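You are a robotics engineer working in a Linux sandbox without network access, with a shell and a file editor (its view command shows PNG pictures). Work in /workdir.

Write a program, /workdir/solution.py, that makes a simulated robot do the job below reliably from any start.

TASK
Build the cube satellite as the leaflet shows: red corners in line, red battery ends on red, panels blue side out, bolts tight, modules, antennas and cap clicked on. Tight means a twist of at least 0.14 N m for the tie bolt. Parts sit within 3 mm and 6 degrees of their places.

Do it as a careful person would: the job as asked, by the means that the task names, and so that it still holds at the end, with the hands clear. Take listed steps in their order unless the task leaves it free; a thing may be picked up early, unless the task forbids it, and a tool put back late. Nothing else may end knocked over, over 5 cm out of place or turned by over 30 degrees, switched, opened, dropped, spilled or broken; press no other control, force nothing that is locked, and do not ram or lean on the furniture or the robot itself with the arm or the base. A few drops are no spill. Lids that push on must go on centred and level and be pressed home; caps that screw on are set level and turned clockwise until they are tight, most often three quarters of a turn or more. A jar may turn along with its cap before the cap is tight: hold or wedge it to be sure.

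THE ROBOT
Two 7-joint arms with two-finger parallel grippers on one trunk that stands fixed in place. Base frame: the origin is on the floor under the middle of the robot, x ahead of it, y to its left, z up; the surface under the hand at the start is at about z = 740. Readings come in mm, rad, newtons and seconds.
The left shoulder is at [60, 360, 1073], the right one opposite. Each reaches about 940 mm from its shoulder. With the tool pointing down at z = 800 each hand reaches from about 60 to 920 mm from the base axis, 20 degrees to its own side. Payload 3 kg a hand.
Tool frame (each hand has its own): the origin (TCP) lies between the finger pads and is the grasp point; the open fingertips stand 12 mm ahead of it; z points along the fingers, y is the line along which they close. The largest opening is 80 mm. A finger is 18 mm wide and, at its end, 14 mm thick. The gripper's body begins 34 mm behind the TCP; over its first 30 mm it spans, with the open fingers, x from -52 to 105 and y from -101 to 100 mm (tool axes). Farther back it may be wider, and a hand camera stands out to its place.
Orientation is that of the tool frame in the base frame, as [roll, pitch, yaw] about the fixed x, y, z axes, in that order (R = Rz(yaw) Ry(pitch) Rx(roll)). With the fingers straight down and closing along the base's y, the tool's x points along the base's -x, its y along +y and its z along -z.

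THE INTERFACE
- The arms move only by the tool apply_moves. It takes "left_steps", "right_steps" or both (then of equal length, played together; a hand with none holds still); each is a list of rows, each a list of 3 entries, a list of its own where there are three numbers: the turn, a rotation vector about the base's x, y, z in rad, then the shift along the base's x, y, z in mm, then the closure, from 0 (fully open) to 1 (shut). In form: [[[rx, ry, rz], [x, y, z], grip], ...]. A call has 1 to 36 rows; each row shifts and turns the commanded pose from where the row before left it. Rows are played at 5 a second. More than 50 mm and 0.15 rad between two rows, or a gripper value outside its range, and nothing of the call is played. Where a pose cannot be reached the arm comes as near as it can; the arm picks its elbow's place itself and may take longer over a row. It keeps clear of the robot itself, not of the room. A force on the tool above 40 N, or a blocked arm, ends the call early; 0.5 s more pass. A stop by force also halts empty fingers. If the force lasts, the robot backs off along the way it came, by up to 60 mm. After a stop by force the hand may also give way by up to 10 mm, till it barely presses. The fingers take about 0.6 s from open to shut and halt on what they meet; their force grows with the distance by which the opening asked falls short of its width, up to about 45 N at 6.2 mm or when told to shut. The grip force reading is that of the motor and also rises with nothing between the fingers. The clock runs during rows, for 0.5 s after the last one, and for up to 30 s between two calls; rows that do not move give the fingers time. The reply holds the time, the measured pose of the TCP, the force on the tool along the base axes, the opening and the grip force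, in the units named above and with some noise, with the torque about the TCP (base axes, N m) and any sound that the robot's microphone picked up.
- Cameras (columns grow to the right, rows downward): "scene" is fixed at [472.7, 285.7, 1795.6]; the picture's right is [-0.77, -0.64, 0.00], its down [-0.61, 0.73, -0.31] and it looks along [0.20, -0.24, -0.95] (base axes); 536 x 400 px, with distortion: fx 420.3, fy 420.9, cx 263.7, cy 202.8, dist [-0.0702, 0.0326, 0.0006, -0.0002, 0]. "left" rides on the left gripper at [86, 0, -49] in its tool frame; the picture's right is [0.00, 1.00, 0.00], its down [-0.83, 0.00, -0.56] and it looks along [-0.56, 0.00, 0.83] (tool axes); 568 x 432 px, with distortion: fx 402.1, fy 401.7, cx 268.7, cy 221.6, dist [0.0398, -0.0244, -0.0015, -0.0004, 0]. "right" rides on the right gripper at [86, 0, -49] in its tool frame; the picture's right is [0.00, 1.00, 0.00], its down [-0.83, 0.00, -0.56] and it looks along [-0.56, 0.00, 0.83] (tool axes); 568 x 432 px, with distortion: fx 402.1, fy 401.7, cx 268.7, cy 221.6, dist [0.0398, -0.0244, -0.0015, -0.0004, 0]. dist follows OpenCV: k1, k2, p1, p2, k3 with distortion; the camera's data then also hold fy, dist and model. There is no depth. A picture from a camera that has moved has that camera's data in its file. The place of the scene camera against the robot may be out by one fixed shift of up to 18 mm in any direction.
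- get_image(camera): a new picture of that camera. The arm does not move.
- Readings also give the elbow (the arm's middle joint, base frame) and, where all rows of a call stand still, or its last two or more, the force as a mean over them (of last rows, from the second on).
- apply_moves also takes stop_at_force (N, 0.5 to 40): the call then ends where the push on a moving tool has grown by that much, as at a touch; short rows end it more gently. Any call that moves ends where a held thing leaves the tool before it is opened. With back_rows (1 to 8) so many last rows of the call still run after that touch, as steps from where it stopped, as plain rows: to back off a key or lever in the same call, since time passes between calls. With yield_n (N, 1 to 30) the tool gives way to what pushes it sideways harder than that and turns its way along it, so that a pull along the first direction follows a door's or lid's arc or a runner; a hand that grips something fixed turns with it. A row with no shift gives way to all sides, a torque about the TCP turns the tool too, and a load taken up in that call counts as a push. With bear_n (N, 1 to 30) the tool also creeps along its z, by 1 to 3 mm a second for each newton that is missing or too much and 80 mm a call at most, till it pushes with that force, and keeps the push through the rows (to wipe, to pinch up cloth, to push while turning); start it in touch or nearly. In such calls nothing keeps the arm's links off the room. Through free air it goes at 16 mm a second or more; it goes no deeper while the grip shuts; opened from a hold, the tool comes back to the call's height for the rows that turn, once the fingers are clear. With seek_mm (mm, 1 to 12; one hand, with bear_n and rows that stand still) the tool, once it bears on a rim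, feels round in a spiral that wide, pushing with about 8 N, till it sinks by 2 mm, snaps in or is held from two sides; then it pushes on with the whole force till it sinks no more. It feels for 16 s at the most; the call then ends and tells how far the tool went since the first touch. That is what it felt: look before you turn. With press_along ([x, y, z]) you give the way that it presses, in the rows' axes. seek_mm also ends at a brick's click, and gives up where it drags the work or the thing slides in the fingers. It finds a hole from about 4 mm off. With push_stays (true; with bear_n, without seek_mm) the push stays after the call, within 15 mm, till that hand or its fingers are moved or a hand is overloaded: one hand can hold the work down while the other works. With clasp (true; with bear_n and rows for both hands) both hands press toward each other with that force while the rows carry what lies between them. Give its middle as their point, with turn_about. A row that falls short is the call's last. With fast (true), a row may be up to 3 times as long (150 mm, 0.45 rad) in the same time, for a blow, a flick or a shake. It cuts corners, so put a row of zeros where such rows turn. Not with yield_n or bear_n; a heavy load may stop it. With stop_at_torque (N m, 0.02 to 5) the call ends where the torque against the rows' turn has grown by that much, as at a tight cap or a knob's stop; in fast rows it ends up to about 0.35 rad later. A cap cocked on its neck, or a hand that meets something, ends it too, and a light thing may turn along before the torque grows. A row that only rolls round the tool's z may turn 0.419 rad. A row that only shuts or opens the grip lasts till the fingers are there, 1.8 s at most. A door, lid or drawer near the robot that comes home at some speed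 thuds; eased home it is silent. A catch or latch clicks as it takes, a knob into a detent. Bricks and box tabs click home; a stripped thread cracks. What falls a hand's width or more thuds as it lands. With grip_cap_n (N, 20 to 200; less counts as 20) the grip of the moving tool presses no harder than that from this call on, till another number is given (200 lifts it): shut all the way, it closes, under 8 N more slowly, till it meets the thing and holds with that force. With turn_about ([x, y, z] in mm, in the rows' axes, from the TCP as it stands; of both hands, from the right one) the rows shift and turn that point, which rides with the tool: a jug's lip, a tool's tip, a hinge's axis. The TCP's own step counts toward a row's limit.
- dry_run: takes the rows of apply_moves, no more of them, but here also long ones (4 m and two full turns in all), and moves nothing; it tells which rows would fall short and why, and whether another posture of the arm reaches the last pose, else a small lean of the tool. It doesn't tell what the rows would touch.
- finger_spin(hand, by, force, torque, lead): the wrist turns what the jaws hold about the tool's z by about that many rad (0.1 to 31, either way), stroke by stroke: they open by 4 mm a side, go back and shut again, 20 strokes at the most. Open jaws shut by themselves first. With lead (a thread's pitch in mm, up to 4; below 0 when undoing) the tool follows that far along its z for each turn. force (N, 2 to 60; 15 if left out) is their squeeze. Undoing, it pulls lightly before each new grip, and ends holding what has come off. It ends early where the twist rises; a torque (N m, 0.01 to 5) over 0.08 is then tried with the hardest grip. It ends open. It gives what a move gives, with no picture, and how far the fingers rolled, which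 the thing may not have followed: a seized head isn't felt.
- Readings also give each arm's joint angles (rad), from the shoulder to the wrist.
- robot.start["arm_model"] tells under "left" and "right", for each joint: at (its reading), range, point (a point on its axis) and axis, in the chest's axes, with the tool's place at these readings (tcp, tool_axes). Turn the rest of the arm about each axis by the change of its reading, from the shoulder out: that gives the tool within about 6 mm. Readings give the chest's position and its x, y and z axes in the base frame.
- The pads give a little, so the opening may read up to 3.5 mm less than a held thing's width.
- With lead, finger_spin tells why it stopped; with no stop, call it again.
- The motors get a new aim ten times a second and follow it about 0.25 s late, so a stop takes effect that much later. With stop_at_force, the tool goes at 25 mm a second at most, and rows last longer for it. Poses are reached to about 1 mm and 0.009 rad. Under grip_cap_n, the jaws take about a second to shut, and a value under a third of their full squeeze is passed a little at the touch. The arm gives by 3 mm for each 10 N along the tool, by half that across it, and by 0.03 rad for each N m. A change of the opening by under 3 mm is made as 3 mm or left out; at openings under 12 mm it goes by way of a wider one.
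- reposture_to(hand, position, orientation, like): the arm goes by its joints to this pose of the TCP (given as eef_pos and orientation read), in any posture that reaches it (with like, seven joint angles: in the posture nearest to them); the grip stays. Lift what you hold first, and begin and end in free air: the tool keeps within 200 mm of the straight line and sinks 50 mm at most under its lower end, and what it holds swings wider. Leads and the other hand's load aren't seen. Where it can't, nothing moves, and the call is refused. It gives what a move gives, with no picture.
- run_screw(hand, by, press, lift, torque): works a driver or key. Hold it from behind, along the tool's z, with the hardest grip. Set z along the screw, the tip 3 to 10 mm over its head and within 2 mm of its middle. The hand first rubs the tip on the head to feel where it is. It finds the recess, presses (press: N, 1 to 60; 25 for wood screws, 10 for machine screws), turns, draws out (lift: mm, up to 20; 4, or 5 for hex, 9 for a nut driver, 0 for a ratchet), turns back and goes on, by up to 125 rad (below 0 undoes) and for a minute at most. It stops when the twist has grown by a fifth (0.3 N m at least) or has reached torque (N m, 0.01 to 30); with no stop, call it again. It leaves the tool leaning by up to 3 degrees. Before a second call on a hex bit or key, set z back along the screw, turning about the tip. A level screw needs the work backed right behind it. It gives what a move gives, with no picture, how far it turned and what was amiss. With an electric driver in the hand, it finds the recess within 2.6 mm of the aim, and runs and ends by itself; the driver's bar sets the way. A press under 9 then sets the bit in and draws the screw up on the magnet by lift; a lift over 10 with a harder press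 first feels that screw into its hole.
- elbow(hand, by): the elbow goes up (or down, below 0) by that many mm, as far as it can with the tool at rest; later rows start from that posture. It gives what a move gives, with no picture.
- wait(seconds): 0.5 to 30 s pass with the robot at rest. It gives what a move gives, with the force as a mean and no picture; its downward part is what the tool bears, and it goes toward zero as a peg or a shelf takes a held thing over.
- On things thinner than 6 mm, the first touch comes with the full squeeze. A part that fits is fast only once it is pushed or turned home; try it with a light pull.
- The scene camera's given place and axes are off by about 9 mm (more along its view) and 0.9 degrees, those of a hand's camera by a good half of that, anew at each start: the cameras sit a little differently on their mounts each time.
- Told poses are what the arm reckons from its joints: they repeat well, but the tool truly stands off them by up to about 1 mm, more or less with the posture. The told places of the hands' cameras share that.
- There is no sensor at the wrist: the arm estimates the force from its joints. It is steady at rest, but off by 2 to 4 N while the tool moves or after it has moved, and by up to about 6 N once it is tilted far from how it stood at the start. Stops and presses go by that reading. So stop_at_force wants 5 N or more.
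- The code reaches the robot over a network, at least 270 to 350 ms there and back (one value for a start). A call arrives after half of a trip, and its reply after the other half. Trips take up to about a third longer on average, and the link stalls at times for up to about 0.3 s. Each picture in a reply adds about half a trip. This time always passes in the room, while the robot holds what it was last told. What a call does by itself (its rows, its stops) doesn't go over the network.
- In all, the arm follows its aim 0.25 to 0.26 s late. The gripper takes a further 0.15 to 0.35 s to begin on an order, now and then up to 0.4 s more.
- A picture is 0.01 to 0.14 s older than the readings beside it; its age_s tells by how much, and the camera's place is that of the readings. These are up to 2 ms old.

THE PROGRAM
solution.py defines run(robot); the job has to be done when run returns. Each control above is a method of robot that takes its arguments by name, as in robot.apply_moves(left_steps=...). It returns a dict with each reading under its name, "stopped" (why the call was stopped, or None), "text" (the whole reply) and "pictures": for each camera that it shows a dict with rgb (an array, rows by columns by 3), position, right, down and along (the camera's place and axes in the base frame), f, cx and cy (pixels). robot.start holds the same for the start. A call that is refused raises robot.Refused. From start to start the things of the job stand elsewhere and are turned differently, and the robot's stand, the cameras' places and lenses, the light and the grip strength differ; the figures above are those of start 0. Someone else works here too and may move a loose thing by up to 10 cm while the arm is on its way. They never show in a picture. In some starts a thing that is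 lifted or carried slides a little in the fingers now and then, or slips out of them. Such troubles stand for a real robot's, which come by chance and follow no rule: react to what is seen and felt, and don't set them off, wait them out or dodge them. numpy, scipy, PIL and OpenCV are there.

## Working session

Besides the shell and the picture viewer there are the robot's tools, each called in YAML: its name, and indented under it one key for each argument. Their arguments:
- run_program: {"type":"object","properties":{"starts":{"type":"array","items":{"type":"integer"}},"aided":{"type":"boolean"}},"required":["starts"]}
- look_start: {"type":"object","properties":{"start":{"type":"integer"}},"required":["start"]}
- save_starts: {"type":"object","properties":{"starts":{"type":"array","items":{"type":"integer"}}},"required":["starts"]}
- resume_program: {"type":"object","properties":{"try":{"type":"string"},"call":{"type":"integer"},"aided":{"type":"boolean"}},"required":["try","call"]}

Start 0 reads:
time: 0.0
left_eef_pos: [489.5, 182.2, 1050.1]
left_orientation: [-3.141, 0.0, 3.14]
left_contact_force: [0.0, 0.0, 0.0]
left_ft_torque: [0.0, 0.0, 0.0]
left_finger_gap: 79.9
left_gripper_force: 0.1
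left_joint angles: [0.276, -0.223, 0.113, 2.375, 0.03, 0.988, 0.368]
left_elbow: [67.0, 347.9, 1399.2]
right_eef_pos: [619.3, -223.3, 994.0]
right_orientation: [-3.141, 0.0, 3.142]
right_contact_force: [0.0, 0.0, 0.0]
right_ft_torque: [0.0, 0.0, 0.0]
right_finger_gap: 79.9
right_gripper_force: 0.1
right_joint angles: [0.164, 0.168, 0.079, 2.063, -0.016, 0.911, 0.251]
right_elbow: [190.9, -332.0, 1371.0]
chest position: [-0.1, 0.1, 1073.1]
chest axes: [[1.0, -0.0004, 0.0], [0.0004, 1.0, 0.0], [0.0, 0.0, 1.0]]
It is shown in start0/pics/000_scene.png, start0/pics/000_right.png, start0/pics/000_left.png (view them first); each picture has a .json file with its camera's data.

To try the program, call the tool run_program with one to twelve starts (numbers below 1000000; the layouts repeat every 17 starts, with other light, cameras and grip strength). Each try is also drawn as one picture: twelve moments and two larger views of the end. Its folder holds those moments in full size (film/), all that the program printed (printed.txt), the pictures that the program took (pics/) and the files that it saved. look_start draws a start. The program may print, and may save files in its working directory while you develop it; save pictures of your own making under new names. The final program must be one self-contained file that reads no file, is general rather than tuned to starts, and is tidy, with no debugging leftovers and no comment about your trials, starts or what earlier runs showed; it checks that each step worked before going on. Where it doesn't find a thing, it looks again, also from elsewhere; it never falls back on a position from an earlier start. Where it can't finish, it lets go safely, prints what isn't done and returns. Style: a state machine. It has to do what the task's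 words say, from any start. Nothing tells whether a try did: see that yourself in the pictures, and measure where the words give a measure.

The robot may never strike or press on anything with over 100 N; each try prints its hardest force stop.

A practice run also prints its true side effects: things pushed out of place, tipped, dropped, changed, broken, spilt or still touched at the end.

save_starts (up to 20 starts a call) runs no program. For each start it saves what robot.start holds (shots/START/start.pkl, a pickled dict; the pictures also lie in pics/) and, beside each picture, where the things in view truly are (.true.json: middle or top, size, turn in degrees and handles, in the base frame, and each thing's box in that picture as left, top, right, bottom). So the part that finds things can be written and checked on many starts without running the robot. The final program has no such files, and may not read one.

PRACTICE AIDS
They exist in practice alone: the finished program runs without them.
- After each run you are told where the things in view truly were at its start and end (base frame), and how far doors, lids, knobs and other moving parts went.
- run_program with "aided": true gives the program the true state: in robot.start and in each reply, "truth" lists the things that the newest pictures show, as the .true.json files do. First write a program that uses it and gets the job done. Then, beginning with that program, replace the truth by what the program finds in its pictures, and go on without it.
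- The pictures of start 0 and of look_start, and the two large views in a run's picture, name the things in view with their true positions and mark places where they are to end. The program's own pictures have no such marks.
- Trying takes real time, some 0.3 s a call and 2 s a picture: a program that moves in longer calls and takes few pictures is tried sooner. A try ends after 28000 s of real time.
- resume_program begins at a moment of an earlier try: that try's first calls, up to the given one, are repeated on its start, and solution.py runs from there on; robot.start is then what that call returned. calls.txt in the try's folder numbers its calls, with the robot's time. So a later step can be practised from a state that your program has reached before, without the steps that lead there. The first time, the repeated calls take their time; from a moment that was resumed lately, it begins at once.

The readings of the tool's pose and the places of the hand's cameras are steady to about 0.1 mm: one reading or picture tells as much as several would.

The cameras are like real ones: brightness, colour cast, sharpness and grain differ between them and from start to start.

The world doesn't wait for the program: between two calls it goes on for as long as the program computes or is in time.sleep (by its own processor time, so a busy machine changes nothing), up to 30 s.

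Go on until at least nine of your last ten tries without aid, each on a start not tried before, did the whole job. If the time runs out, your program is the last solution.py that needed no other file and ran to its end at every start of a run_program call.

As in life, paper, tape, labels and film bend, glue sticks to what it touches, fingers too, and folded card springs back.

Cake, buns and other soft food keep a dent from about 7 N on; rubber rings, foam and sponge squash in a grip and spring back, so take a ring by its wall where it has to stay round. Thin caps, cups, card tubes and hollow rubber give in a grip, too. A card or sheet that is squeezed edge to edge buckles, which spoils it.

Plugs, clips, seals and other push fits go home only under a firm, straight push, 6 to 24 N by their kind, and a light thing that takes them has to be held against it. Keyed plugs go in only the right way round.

```bash
cd /workdir; ls -laR . | head -50; cat start0/pics/*.json
```

```text
.:
total 16
drwxr-xr-x  4 agent agent 4096 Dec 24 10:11 .
drwxr-xr-x 22 root  root  4096 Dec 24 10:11 ..
drwxr-xr-x  2 agent agent 4096 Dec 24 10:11 pics
drwxr-xr-x  3 agent agent 4096 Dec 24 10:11 start0

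./pics:
total 8
drwxr-xr-x 2 agent agent 4096 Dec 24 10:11 .
drwxr-xr-x 4 agent agent 4096 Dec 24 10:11 ..

./start0:
total 12
drwxr-xr-x 3 agent agent 4096 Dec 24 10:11 .
drwxr-xr-x 4 agent agent 4096 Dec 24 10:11 ..
drwxr-xr-x 2 agent agent 4096 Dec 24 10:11 pics

./start0/pics:
total 976
drwxr-xr-x 2 agent agent   4096 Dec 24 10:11 .
drwxr-xr-x 3 agent agent   4096 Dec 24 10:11 ..
-rw-r--r-- 1 agent agent    275 Jan  1  1970 000_left.json
-rw-r--r-- 1 agent agent 307976 Jan  1  1970 000_left.png
-rw-r--r-- 1 agent agent    276 Jan  1  1970 000_right.json
-rw-r--r-- 1 agent agent 310124 Jan  1  1970 000_right.png
-rw-r--r-- 1 agent agent    276 Jan  1  1970 000_scene.json
-rw-r--r-- 1 agent agent 354908 Jan  1  1970 000_scene.png
{"position": [404.2, 182.8, 1098.9], "right": [0.0006, 1.0, -0.0005], "down": [0.8268, -0.0002, 0.5624], "along": [0.5624, -0.0008, -0.8268], "f": 402.1, "cx": 268.7, "cy": 221.6, "fy": 401.7, "dist": [0.0398, -0.0244, -0.0015, -0.0004, 0], "model": "radial", "age_s": 0.084}{"position": [532.5, -224.4, 1042.5], "right": [-0.0001, 1.0, -0.0004], "down": [0.8269, 0.0003, 0.5624], "along": [0.5624, -0.0002, -0.8269], "f": 402.1, "cx": 268.7, "cy": 221.6, "fy": 401.7, "dist": [0.0398, -0.0244, -0.0015, -0.0004, 0], "model": "radial", "age_s": 0.073}{"position": [472.7, 285.7, 1795.6], "right": [-0.7654, -0.6436, 0.0], "down": [-0.6118, 0.7277, -0.3101], "along": [0.1996, -0.2374, -0.9507], "f": 420.3, "cx": 263.7, "cy": 202.8, "fy": 420.9, "dist": [-0.0702, 0.0326, 0.0006, -0.0002, 0], "model": "radial", "age_s": 0.071}
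```

View /workdir/start0/pics/000_scene.png

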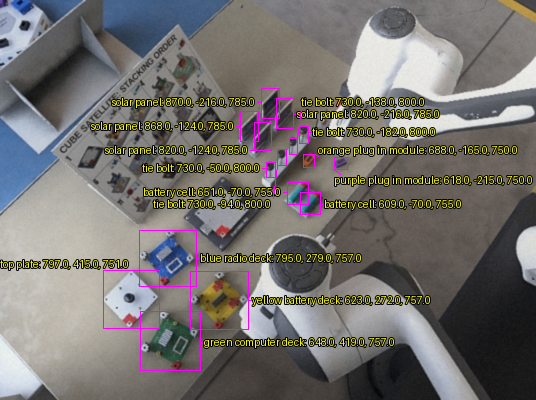

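View /workdir/start0/pics/000_right.png

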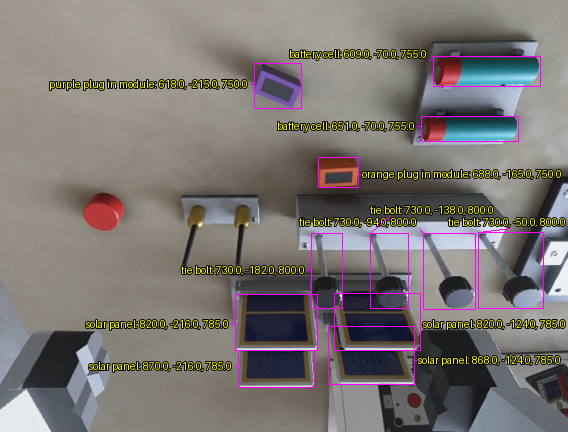

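View /workdir/start0/pics/000_left.png

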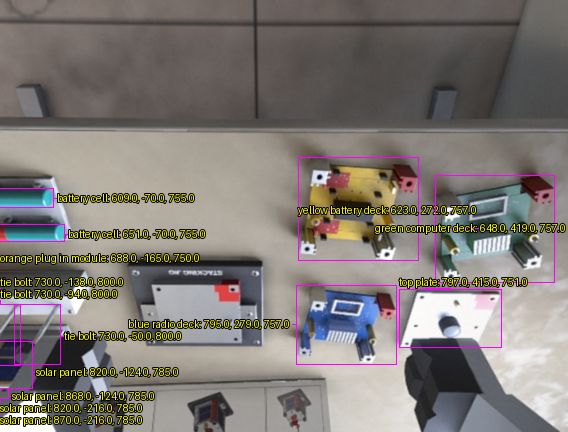

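save_starts:
  starts: [0,1,2,3,4,5,6,7,8,9,10,11,12,13,14,15,16]

```text
shots/0: start.pkl, pics/000_scene.true.json, pics/000_right.true.json, pics/000_left.true.json
shots/1: start.pkl, pics/000_scene.true.json, pics/000_right.true.json, pics/000_left.true.json
shots/2: start.pkl, pics/000_scene.true.json, pics/000_right.true.json, pics/000_left.true.json
shots/3: start.pkl, pics/000_scene.true.json, pics/000_right.true.json, pics/000_left.true.json
shots/4: start.pkl, pics/000_scene.true.json, pics/000_right.true.json, pics/000_left.true.json
shots/5: start.pkl, pics/000_scene.true.json, pics/000_right.true.json, pics/000_left.true.json
shots/6: start.pkl, pics/000_scene.true.json, pics/000_right.true.json, pics/000_left.true.json
shots/7: start.pkl, pics/000_scene.true.json, pics/000_right.true.json, pics/000_left.true.json
shots/8: start.pkl, pics/000_scene.true.json, pics/000_right.true.json, pics/000_left.true.json
shots/9: start.pkl, pics/000_scene.true.json, pics/000_right.true.json, pics/000_left.true.json
shots/10: start.pkl, pics/000_scene.true.json, pics/000_right.true.json, pics/000_left.true.json
shots/11: start.pkl, pics/000_scene.true.json, pics/000_right.true.json, pics/000_left.true.json
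shots/12: start.pkl, pics/000_scene.true.json, pics/000_right.true.json, pics/000_left.true.json
shots/13: start.pkl, pics/000_scene.true.json, pics/000_right.true.json, pics/000_left.true.json
shots/14: start.pkl, pics/000_scene.true.json, pics/000_right.true.json, pics/000_left.true.json
shots/15: start.pkl, pics/000_scene.true.json, pics/000_right.true.json, pics/000_left.true.json
shots/16: start.pkl, pics/000_scene.true.json, pics/000_right.true.json, pics/000_left.true.json
```

```bash
cd /workdir; nproc; free -g; python3 -c "import cv2, numpy, scipy, sys; print(cv2.__version__, numpy.__version__, scipy.__version__, sys.version)"; pip list 2>/dev/null | head -50
```

```text
2
               total        used        free      shared  buff/cache   available
Mem:               3           0           3           0           0           3
Swap:              0           0           0
4.12.0 2.3.5 1.16.1 3.13.15 (main, Aug  5 2026, 12:25:43) [GCC 15.3.0]
```

```bash
cd /workdir; ls -R shots/0; for c in scene right left; do python3 -c "
import json
d=json.load(open('shots/0/pics/000_$c.true.json'))
print(type(d))
for x in (d if isinstance(d,list) else d.items()): print(x)
"; done; python3 -c "
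import pickle
s=pickle.load(open('shots/0/start.pkl','rb'))
for k,v in s.items():
    if k=='pictures':
        for c,p in v.items(): print(c,{a:(b if a!='rgb' else b.shape) for a,b in p.items()})
    else: print(k,v)
"
```

```text
shots/0:
pics
start.pkl

shots/0/pics:
000_left.json
000_left.png
000_left.true.json
000_right.json
000_right.png
000_right.true.json
000_scene.json
000_scene.png
000_scene.true.json
<class 'dict'>
('time_s', 0.0)
('things', [{'name': 'yellow battery deck', 'centre': [623.0, 272.0, 757.0], 'size': [100.0, 100.0, 33.0], 'yaw': -95.0, 'tilt': 0, 'foot_top_z': [740.0, 773.0], 'box': [190, 271, 248, 329]}, {'name': 'green computer deck', 'centre': [648.0, 419.0, 757.0], 'size': [100.0, 100.0, 33.0], 'yaw': -77.0, 'tilt': 0, 'foot_top_z': [740.0, 773.0], 'box': [140, 311, 200, 370]}, {'name': 'blue radio deck', 'centre': [795.0, 279.0, 757.0], 'size': [100.0, 100.0, 33.0], 'yaw': -98.0, 'tilt': 0, 'foot_top_z': [740.0, 773.0], 'box': [139, 230, 196, 286]}, {'name': 'top plate', 'centre': [797.0, 415.0, 751.0], 'size': [100.0, 100.0, 22.0], 'yaw': -91.0, 'tilt': 0, 'foot_top_z': [740.0, 762.0], 'box': [103, 270, 159, 328]}, {'name': 'battery cell', 'centre': [609.0, -70.0, 755.0], 'size': [65.0, 18.0, 18.0], 'yaw': -90.0, 'tilt': 0, 'foot_top_z': [746.0, 764.0], 'box': [300, 192, 320, 214]}, {'name': 'battery cell', 'centre': [651.0, -70.0, 755.0], 'size': [65.0, 18.0, 18.0], 'yaw': -90.0, 'tilt': 0, 'foot_top_z': [746.0, 764.0], 'box': [287, 182, 308, 204]}, {'name': 'solar panel', 'centre': [820.0, -124.0, 785.0], 'size': [71.0, 2.0, 83.0], 'yaw': -90.0, 'tilt': 2, 'foot_top_z': [744.0, 827.0], 'box': [254, 122, 271, 150]}, {'name': 'solar panel', 'centre': [820.0, -216.0, 785.0], 'size': [71.0, 2.0, 83.0], 'yaw': -90.0, 'tilt': 2, 'foot_top_z':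 [744.0, 827.0], 'box': [276, 98, 293, 128]}, {'name': 'solar panel', 'centre': [868.0, -124.0, 785.0], 'size': [71.0, 2.0, 83.0], 'yaw': -90.0, 'tilt': 2, 'foot_top_z': [744.0, 827.0], 'box': [240, 111, 258, 141]}, {'name': 'solar panel', 'centre': [870.0, -216.0, 785.0], 'size': [71.0, 2.0, 83.0], 'yaw': -90.0, 'tilt': 2, 'foot_top_z': [744.0, 827.0], 'box': [261, 88, 279, 118]}, {'name': 'orange plug in module', 'centre': [688.0, -165.0, 750.0], 'size': [30.0, 16.0, 21.0], 'yaw': -87.0, 'tilt': 0, 'foot_top_z': [740.0, 761.0], 'box': [303, 154, 314, 167]}, {'name': 'purple plug in module', 'centre': [618.0, -215.0, 750.0], 'size': [30.0, 16.0, 21.0], 'yaw': -113.0, 'tilt': 0, 'foot_top_z': [740.0, 761.0], 'box': [334, 157, 347, 169]}, {'name': 'tie bolt', 'centre': [730.0, -50.0, 800.0], 'size': [20.0, 20.0, 112.0], 'yaw': -90.0, 'tilt': 1, 'foot_top_z': [744.0, 856.0], 'box': [266, 162, 275, 177]}, {'name': 'tie bolt', 'centre': [730.0, -94.0, 800.0], 'size': [20.0, 20.0, 112.0], 'yaw': -90.0, 'tilt': 1, 'foot_top_z': [744.0, 856.0], 'box': [277, 149, 286, 165]}, {'name': 'tie bolt', 'centre': [730.0, -138.0, 800.0], 'size': [20.0, 20.0, 112.0], 'yaw': -90.0, 'tilt': 1, 'foot_top_z': [744.0, 856.0], 'box': [289, 138, 297, 154]}, {'name': 'tie bolt', 'centre': [730.0, -182.0, 800.0], 'size': [20.0, 20.0, 112.0], 'yaw': -90.0, 'tilt': 1, 'foot_top_z': [744.0, 856.0], 'box': [299, 126, 308, 143]}])
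<class 'dict'>
('time_s', 0.0)
('things', [{'name': 'yellow battery deck', 'centre': [623.0, 272.0, 757.0], 'size': [100.0, 100.0, 33.0], 'yaw': -95.0, 'tilt': 0, 'foot_top_z': [740.0, 773.0]}, {'name': 'green computer deck', 'centre': [648.0, 419.0, 757.0], 'size': [100.0, 100.0, 33.0], 'yaw': -77.0, 'tilt': 0, 'foot_top_z': [740.0, 773.0]}, {'name': 'blue radio deck', 'centre': [795.0, 279.0, 757.0], 'size': [100.0, 100.0, 33.0], 'yaw': -98.0, 'tilt': 0, 'foot_top_z': [740.0, 773.0]}, {'name': 'top plate', 'centre': [797.0, 415.0, 751.0], 'size': [100.0, 100.0, 22.0], 'yaw': -91.0, 'tilt': 0, 'foot_top_z': [740.0, 762.0]}, {'name': 'battery cell', 'centre': [609.0, -70.0, 755.0], 'size': [65.0, 18.0, 18.0], 'yaw': -90.0, 'tilt': 0, 'foot_top_z': [746.0, 764.0], 'box': [433, 56, 540, 86]}, {'name': 'battery cell', 'centre': [651.0, -70.0, 755.0], 'size': [65.0, 18.0, 18.0], 'yaw': -90.0, 'tilt': 0, 'foot_top_z': [746.0, 764.0], 'box': [421, 116, 518, 141]}, {'name': 'solar panel', 'centre': [820.0, -124.0, 785.0], 'size': [71.0, 2.0, 83.0], 'yaw': -90.0, 'tilt': 2, 'foot_top_z': [744.0, 827.0], 'box': [334, 293, 420, 350]}, {'name': 'solar panel', 'centre': [820.0, -216.0, 785.0], 'size': [71.0, 2.0, 83.0], 'yaw': -90.0, 'tilt': 2, 'foot_top_z': [744.0, 827.0], 'box': [235, 294, 317, 350]}, {'name': 'solar panel', 'centre': [868.0, -124.0, 785.0], 'size': [71.0, 2.0, 83.0], 'yaw': -90.0, 'tilt': 2, 'foot_top_z': [744.0, 827.0], 'box': [328, 326, 414, 384]}, {'name': 'solar panel', 'centre': [870.0, -216.0, 785.0], 'size': [71.0, 2.0, 83.0], 'yaw': -90.0, 'tilt': 2, 'foot_top_z': [744.0, 827.0], 'box': [238, 350, 314, 387]}, {'name': 'orange plug in module', 'centre': [688.0, -165.0, 750.0], 'size': [30.0, 16.0, 21.0], 'yaw': -87.0, 'tilt': 0, 'foot_top_z': [740.0, 761.0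], 'box': [318, 157, 358, 187]}, {'name': 'purple plug in module', 'centre': [618.0, -215.0, 750.0], 'size': [30.0, 16.0, 21.0], 'yaw': -113.0, 'tilt': 0, 'foot_top_z': [740.0, 761.0], 'box': [254, 63, 301, 108]}, {'name': 'tie bolt', 'centre': [730.0, -50.0, 800.0], 'size': [20.0, 20.0, 112.0], 'yaw': -90.0, 'tilt': 1, 'foot_top_z': [744.0, 856.0], 'box': [478, 232, 543, 308]}, {'name': 'tie bolt', 'centre': [730.0, -94.0, 800.0], 'size': [20.0, 20.0, 112.0], 'yaw': -90.0, 'tilt': 1, 'foot_top_z': [744.0, 856.0], 'box': [423, 233, 475, 309]}, {'name': 'tie bolt', 'centre': [730.0, -138.0, 800.0], 'size': [20.0, 20.0, 112.0], 'yaw': -90.0, 'tilt': 1, 'foot_top_z': [744.0, 856.0], 'box': [370, 233, 408, 308]}, {'name': 'tie bolt', 'centre': [730.0, -182.0, 800.0], 'size': [20.0, 20.0, 112.0], 'yaw': -90.0, 'tilt': 1, 'foot_top_z': [744.0, 856.0], 'box': [311, 233, 342, 308]}])
<class 'dict'>
('time_s', 0.0)
('things', [{'name': 'yellow battery deck', 'centre': [623.0, 272.0, 757.0], 'size': [100.0, 100.0, 33.0], 'yaw': -95.0, 'tilt': 0, 'foot_top_z': [740.0, 773.0], 'box': [298, 157, 418, 260]}, {'name': 'green computer deck', 'centre': [648.0, 419.0, 757.0], 'size': [100.0, 100.0, 33.0], 'yaw': -77.0, 'tilt': 0, 'foot_top_z': [740.0, 773.0], 'box': [435, 175, 554, 282]}, {'name': 'blue radio deck', 'centre': [795.0, 279.0, 757.0], 'size': [100.0, 100.0, 33.0], 'yaw': -98.0, 'tilt': 0, 'foot_top_z': [740.0, 773.0], 'box': [296, 285, 396, 364]}, {'name': 'top plate', 'centre': [797.0, 415.0, 751.0], 'size': [100.0, 100.0, 22.0], 'yaw': -91.0, 'tilt': 0, 'foot_top_z': [740.0, 762.0], 'box': [399, 289, 501, 347]}, {'name': 'battery cell', 'centre': [609.0, -70.0, 755.0], 'size': [65.0, 18.0, 18.0], 'yaw': -90.0, 'tilt': 0, 'foot_top_z': [746.0, 764.0], 'box': [-22, 188, 53,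 207]}, {'name': 'battery cell', 'centre': [651.0, -70.0, 755.0], 'size': [65.0, 18.0, 18.0], 'yaw': -90.0, 'tilt': 0, 'foot_top_z': [746.0, 764.0], 'box': [-7, 224, 64, 241]}, {'name': 'solar panel', 'centre': [820.0, -124.0, 785.0], 'size': [71.0, 2.0, 83.0], 'yaw': -90.0, 'tilt': 2, 'foot_top_z': [744.0, 827.0], 'box': [-32, 341, 32, 388]}, {'name': 'solar panel', 'centre': [820.0, -216.0, 785.0], 'size': [71.0, 2.0, 83.0], 'yaw': -90.0, 'tilt': 2, 'foot_top_z': [744.0, 827.0], 'box': [-32, 341, -17, 362]}, {'name': 'solar panel', 'centre': [868.0, -124.0, 785.0], 'size': [71.0, 2.0, 83.0], 'yaw': -90.0, 'tilt': 2, 'foot_top_z': [744.0, 827.0], 'box': [-9, 388, 8, 398]}, {'name': 'solar panel', 'centre': [870.0, -216.0, 785.0], 'size': [71.0, 2.0, 83.0], 'yaw': -90.0, 'tilt': 2, 'foot_top_z': [744.0, 827.0], 'box': [-32, 365, -17, 412]}, {'name': 'orange plug in module', 'centre': [688.0, -165.0, 750.0], 'size': [30.0, 16.0, 21.0], 'yaw': -87.0, 'tilt': 0, 'foot_top_z': [740.0, 761.0], 'box': [-32, 246, -22, 266]}, {'name': 'purple plug in module', 'centre': [618.0, -215.0, 750.0], 'size': [30.0, 16.0, 21.0], 'yaw': -113.0, 'tilt': 0, 'foot_top_z': [740.0, 761.0]}, {'name': 'tie bolt', 'centre': [730.0, -50.0, 800.0], 'size': [20.0, 20.0, 112.0], 'yaw': -90.0, 'tilt': 1, 'foot_top_z': [744.0, 856.0], 'box': [14, 304, 60, 364]}, {'name': 'tie bolt', 'centre': [730.0, -94.0, 800.0], 'size': [20.0, 20.0, 112.0], 'yaw': -90.0, 'tilt': 1, 'foot_top_z': [744.0, 856.0], 'box': [-32, 304, 20, 365]}, {'name': 'tie bolt', 'centre': [730.0, -138.0, 800.0], 'size': [20.0, 20.0, 112.0], 'yaw': -90.0, 'tilt': 1, 'foot_top_z': [744.0, 856.0], 'box': [-32, 304, -20, 320]}, {'name': 'tie bolt', 'centre': [730.0, -182.0, 800.0], 'size': [20.0, 20.0, 112.0], 'yaw': -90.0, 'tilt': 1, 'foot_top_z':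 [744.0, 856.0]}])
stopped None
text time: 0.0
left_eef_pos: [489.5, 182.2, 1050.1]
left_orientation: [-3.141, 0.0, 3.14]
left_contact_force: [0.0, 0.0, 0.0]
left_ft_torque: [0.0, 0.0, 0.0]
left_finger_gap: 79.9
left_gripper_force: 0.1
left_joint angles: [0.276, -0.223, 0.113, 2.375, 0.03, 0.988, 0.368]
left_elbow: [67.0, 347.9, 1399.2]
right_eef_pos: [619.3, -223.3, 994.0]
right_orientation: [-3.141, 0.0, 3.142]
right_contact_force: [0.0, 0.0, 0.0]
right_ft_torque: [0.0, 0.0, 0.0]
right_finger_gap: 79.9
right_gripper_force: 0.1
right_joint angles: [0.164, 0.168, 0.079, 2.063, -0.016, 0.911, 0.251]
right_elbow: [190.9, -332.0, 1371.0]
chest position: [-0.1, 0.1, 1073.1]
chest axes: [[1.0, -0.0004, 0.0], [0.0004, 1.0, 0.0], [0.0, 0.0, 1.0]]
time 0.0
left_eef_pos [489.5, 182.2, 1050.1]
left_orientation [-3.141, 0.0, 3.14]
left_contact_force [0.0, 0.0, 0.0]
left_ft_torque [0.0, 0.0, 0.0]
left_finger_gap 79.9
left_gripper_force 0.1
left_joint angles [0.276, -0.223, 0.113, 2.375, 0.03, 0.988, 0.368]
left_elbow [67.0, 347.9, 1399.2]
right_eef_pos [619.3, -223.3, 994.0]
right_orientation [-3.141, 0.0, 3.142]
right_contact_force [0.0, 0.0, 0.0]
right_ft_torque [0.0, 0.0, 0.0]
right_finger_gap 79.9
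right_gripper_force 0.1
right_joint angles [0.164, 0.168, 0.079, 2.063, -0.016, 0.911, 0.251]
right_elbow [190.9, -332.0, 1371.0]
chest position [-0.1, 0.1, 1073.1]
chest axes [[1.0, -0.0004, 0.0], [0.0004, 1.0, 0.0], [0.0, 0.0, 1.0]]
scene {'position': array([ 472.7,  285.7, 1795.6]), 'right': array([-0.7654, -0.6436,  0.    ]), 'down': array([-0.6118,  0.7277, -0.3101]), 'along': array([ 0.1996, -0.2374, -0.9507]), 'f': 420.3, 'cx': 263.7, 'cy': 202.8, 'fy': 420.9, 'dist': array([-0.0702,  0.0326,  0.0006, -0.0002,  0.    ]), 'model': 'radial', 'age_s': 0.071, 'rgb': (400, 536, 3)}
right {'position': array([ 532.5, -224.4, 1042.5]), 'right': array([-1.e-04,  1.e+00, -4.e-04]), 'down': array([8.269e-01, 3.000e-04, 5.624e-01]), 'along': array([ 5.624e-01, -2.000e-04, -8.269e-01]), 'f': 402.1, 'cx': 268.7, 'cy': 221.6, 'fy': 401.7, 'dist': array([ 0.0398, -0.0244, -0.0015, -0.0004,  0.    ]), 'model': 'radial', 'age_s': 0.073, 'rgb': (432, 568, 3)}
left {'position': array([ 404.2,  182.8, 1098.9]), 'right': array([ 6.e-04,  1.e+00, -5.e-04]), 'down': array([ 8.268e-01, -2.000e-04,  5.624e-01]), 'along': array([ 5.624e-01, -8.000e-04, -8.268e-01]), 'f': 402.1, 'cx': 268.7, 'cy': 221.6, 'fy': 401.7, 'dist': array([ 0.0398, -0.0244, -0.0015, -0.0004,  0.    ]), 'model': 'radial', 'age_s': 0.084, 'rgb': (432, 568, 3)}
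arm_model {'left': {'at': [0.27524, -0.22323, 0.11292, 2.37574, 0.03037, 0.98821, 0.36774], 'range': [[-2.86234, 2.86234], [-1.72788, 1.72788], [-2.86234, 2.86234], [0.10472, 3.03687], [-2.86234, 2.86234], [-0.57596, 3.12414], [-3.64774, 2.07694]], 'point': [[60.0, 360.0, 0.0], [60.0, 360.0, 0.0], [-7.3, 379.0, 308.2], [67.1, 348.3, 326.3], [407.6, 214.1, 183.8], [407.6, 214.1, 183.8], [489.6, 182.4, 76.8]], 'axis': [[0.0, 0.0, -1.0], [0.2717, 0.9624, 0.0], [0.2131, -0.0602, -0.9752], [0.3757, 0.9264, 0.0249], [-0.7787, 0.301, 0.5505], [0.3603, 0.9328, -0.0004], [0.0004, 0.0003, 1.0]], 'slides': [False, False, False, False, False, False, False], 'tcp': [489.6, 182.3, -23.2], 'tool_axes': [[-1.0, 0.0008, 0.0004], [0.0008, 1.0, -0.0003], [-0.0004, -0.0003, -1.0]]}, 'right': {'at': [0.16389, 0.16755, 0.07871, 2.06298, -0.01641, 0.91176, 0.25185], 'range': [[-2.86234, 2.86234], [-1.72788, 1.72788], [-2.86234, 2.86234], [0.10472, 3.03687], [-2.86234, 2.86234], [-0.57596, 3.12414], [-3.64774, 2.07694]], 'point': [[60.0, -360.0, 0.0], [60.0, -360.0, 0.0], [112.0, -351.4, 311.6], [190.9, -331.8, 297.9], [534.2, -244.9, 127.8], [534.2, -244.9, 127.8], [619.4, -223.0, 20.8]], 'axis': [[0.0, 0.0, 1.0], [-0.1632, 0.9866, 0.0], [0.1646, 0.0272, 0.986], [-0.2392, 0.9709, 0.0131], [0.7655, 0.1969, -0.6125], [-0.249, 0.9685, 0.0001], [-0.0003, 0.0, -1.0]], 'slides': [False, False, False, False, False, False, False], 'tcp': [619.4, -223.0, -79.2], 'tool_axes': [[-1.0, 0.0002, 0.0003], [0.0002, 1.0, 0.0], [-0.0003, 0.0, -1.0]]}}
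```

look_start:
  start: 1

```text
time: 0.0
left_eef_pos: [551.1, 201.0, 1015.8]
left_orientation: [3.142, 0.0, 3.14]
left_contact_force: [0.0, 0.0, 0.0]
left_ft_torque: [0.0, 0.0, 0.0]
left_finger_gap: 79.9
left_gripper_force: 0.0
left_joint angles: [0.232, -0.028, 0.08, 2.255, 0.002, 0.916, 0.311]
left_elbow: [130.0, 336.9, 1390.9]
right_eef_pos: [521.0, -188.6, 1052.0]
right_orientation: [3.141, 0.0, 3.14]
right_contact_force: [0.0, 0.0, 0.0]
right_ft_torque: [0.0, 0.0, 0.0]
right_finger_gap: 79.9
right_gripper_force: 0.1
right_joint angles: [0.257, -0.143, 0.096, 2.286, 0.016, 0.998, 0.346]
right_elbow: [93.1, -343.0, 1397.9]
chest position: [0.0, 0.0, 1072.9]
chest axes: [[1.0, -0.0004, 0.0], [0.0004, 1.0, 0.0], [0.0, 0.0, 1.0]]
pictures: runs/002_start1/pics/000_scene.png, runs/002_start1/pics/000_right.png, runs/002_start1/pics/000_left.png
```

```bash
cd /workdir; ls shots/0/pics runs/*; python3 -c "
import cv2,numpy as np
ims=[cv2.imread(f'shots/{i}/pics/000_scene.png') for i in range(17)]
ims.append(np.zeros_like(ims[0]))
rows=[np.hstack(ims[i*3:i*3+3]) for i in range(6)]
cv2.imwrite('pics/m0.png',np.vstack(rows[:3])); cv2.imwrite('pics/m1.png',np.vstack(rows[3:]))
im=cv2.imread('shots/0/pics/000_scene.png'); cv2.imwrite('pics/s0.png',cv2.resize(im,None,fx=3,fy=3,interpolation=cv2.INTER_CUBIC))
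"
```

```text
runs/002_start1:
pics

shots/0/pics:
000_left.json
000_left.png
000_left.true.json
000_right.json
000_right.png
000_right.true.json
000_scene.json
000_scene.png
000_scene.true.json
```

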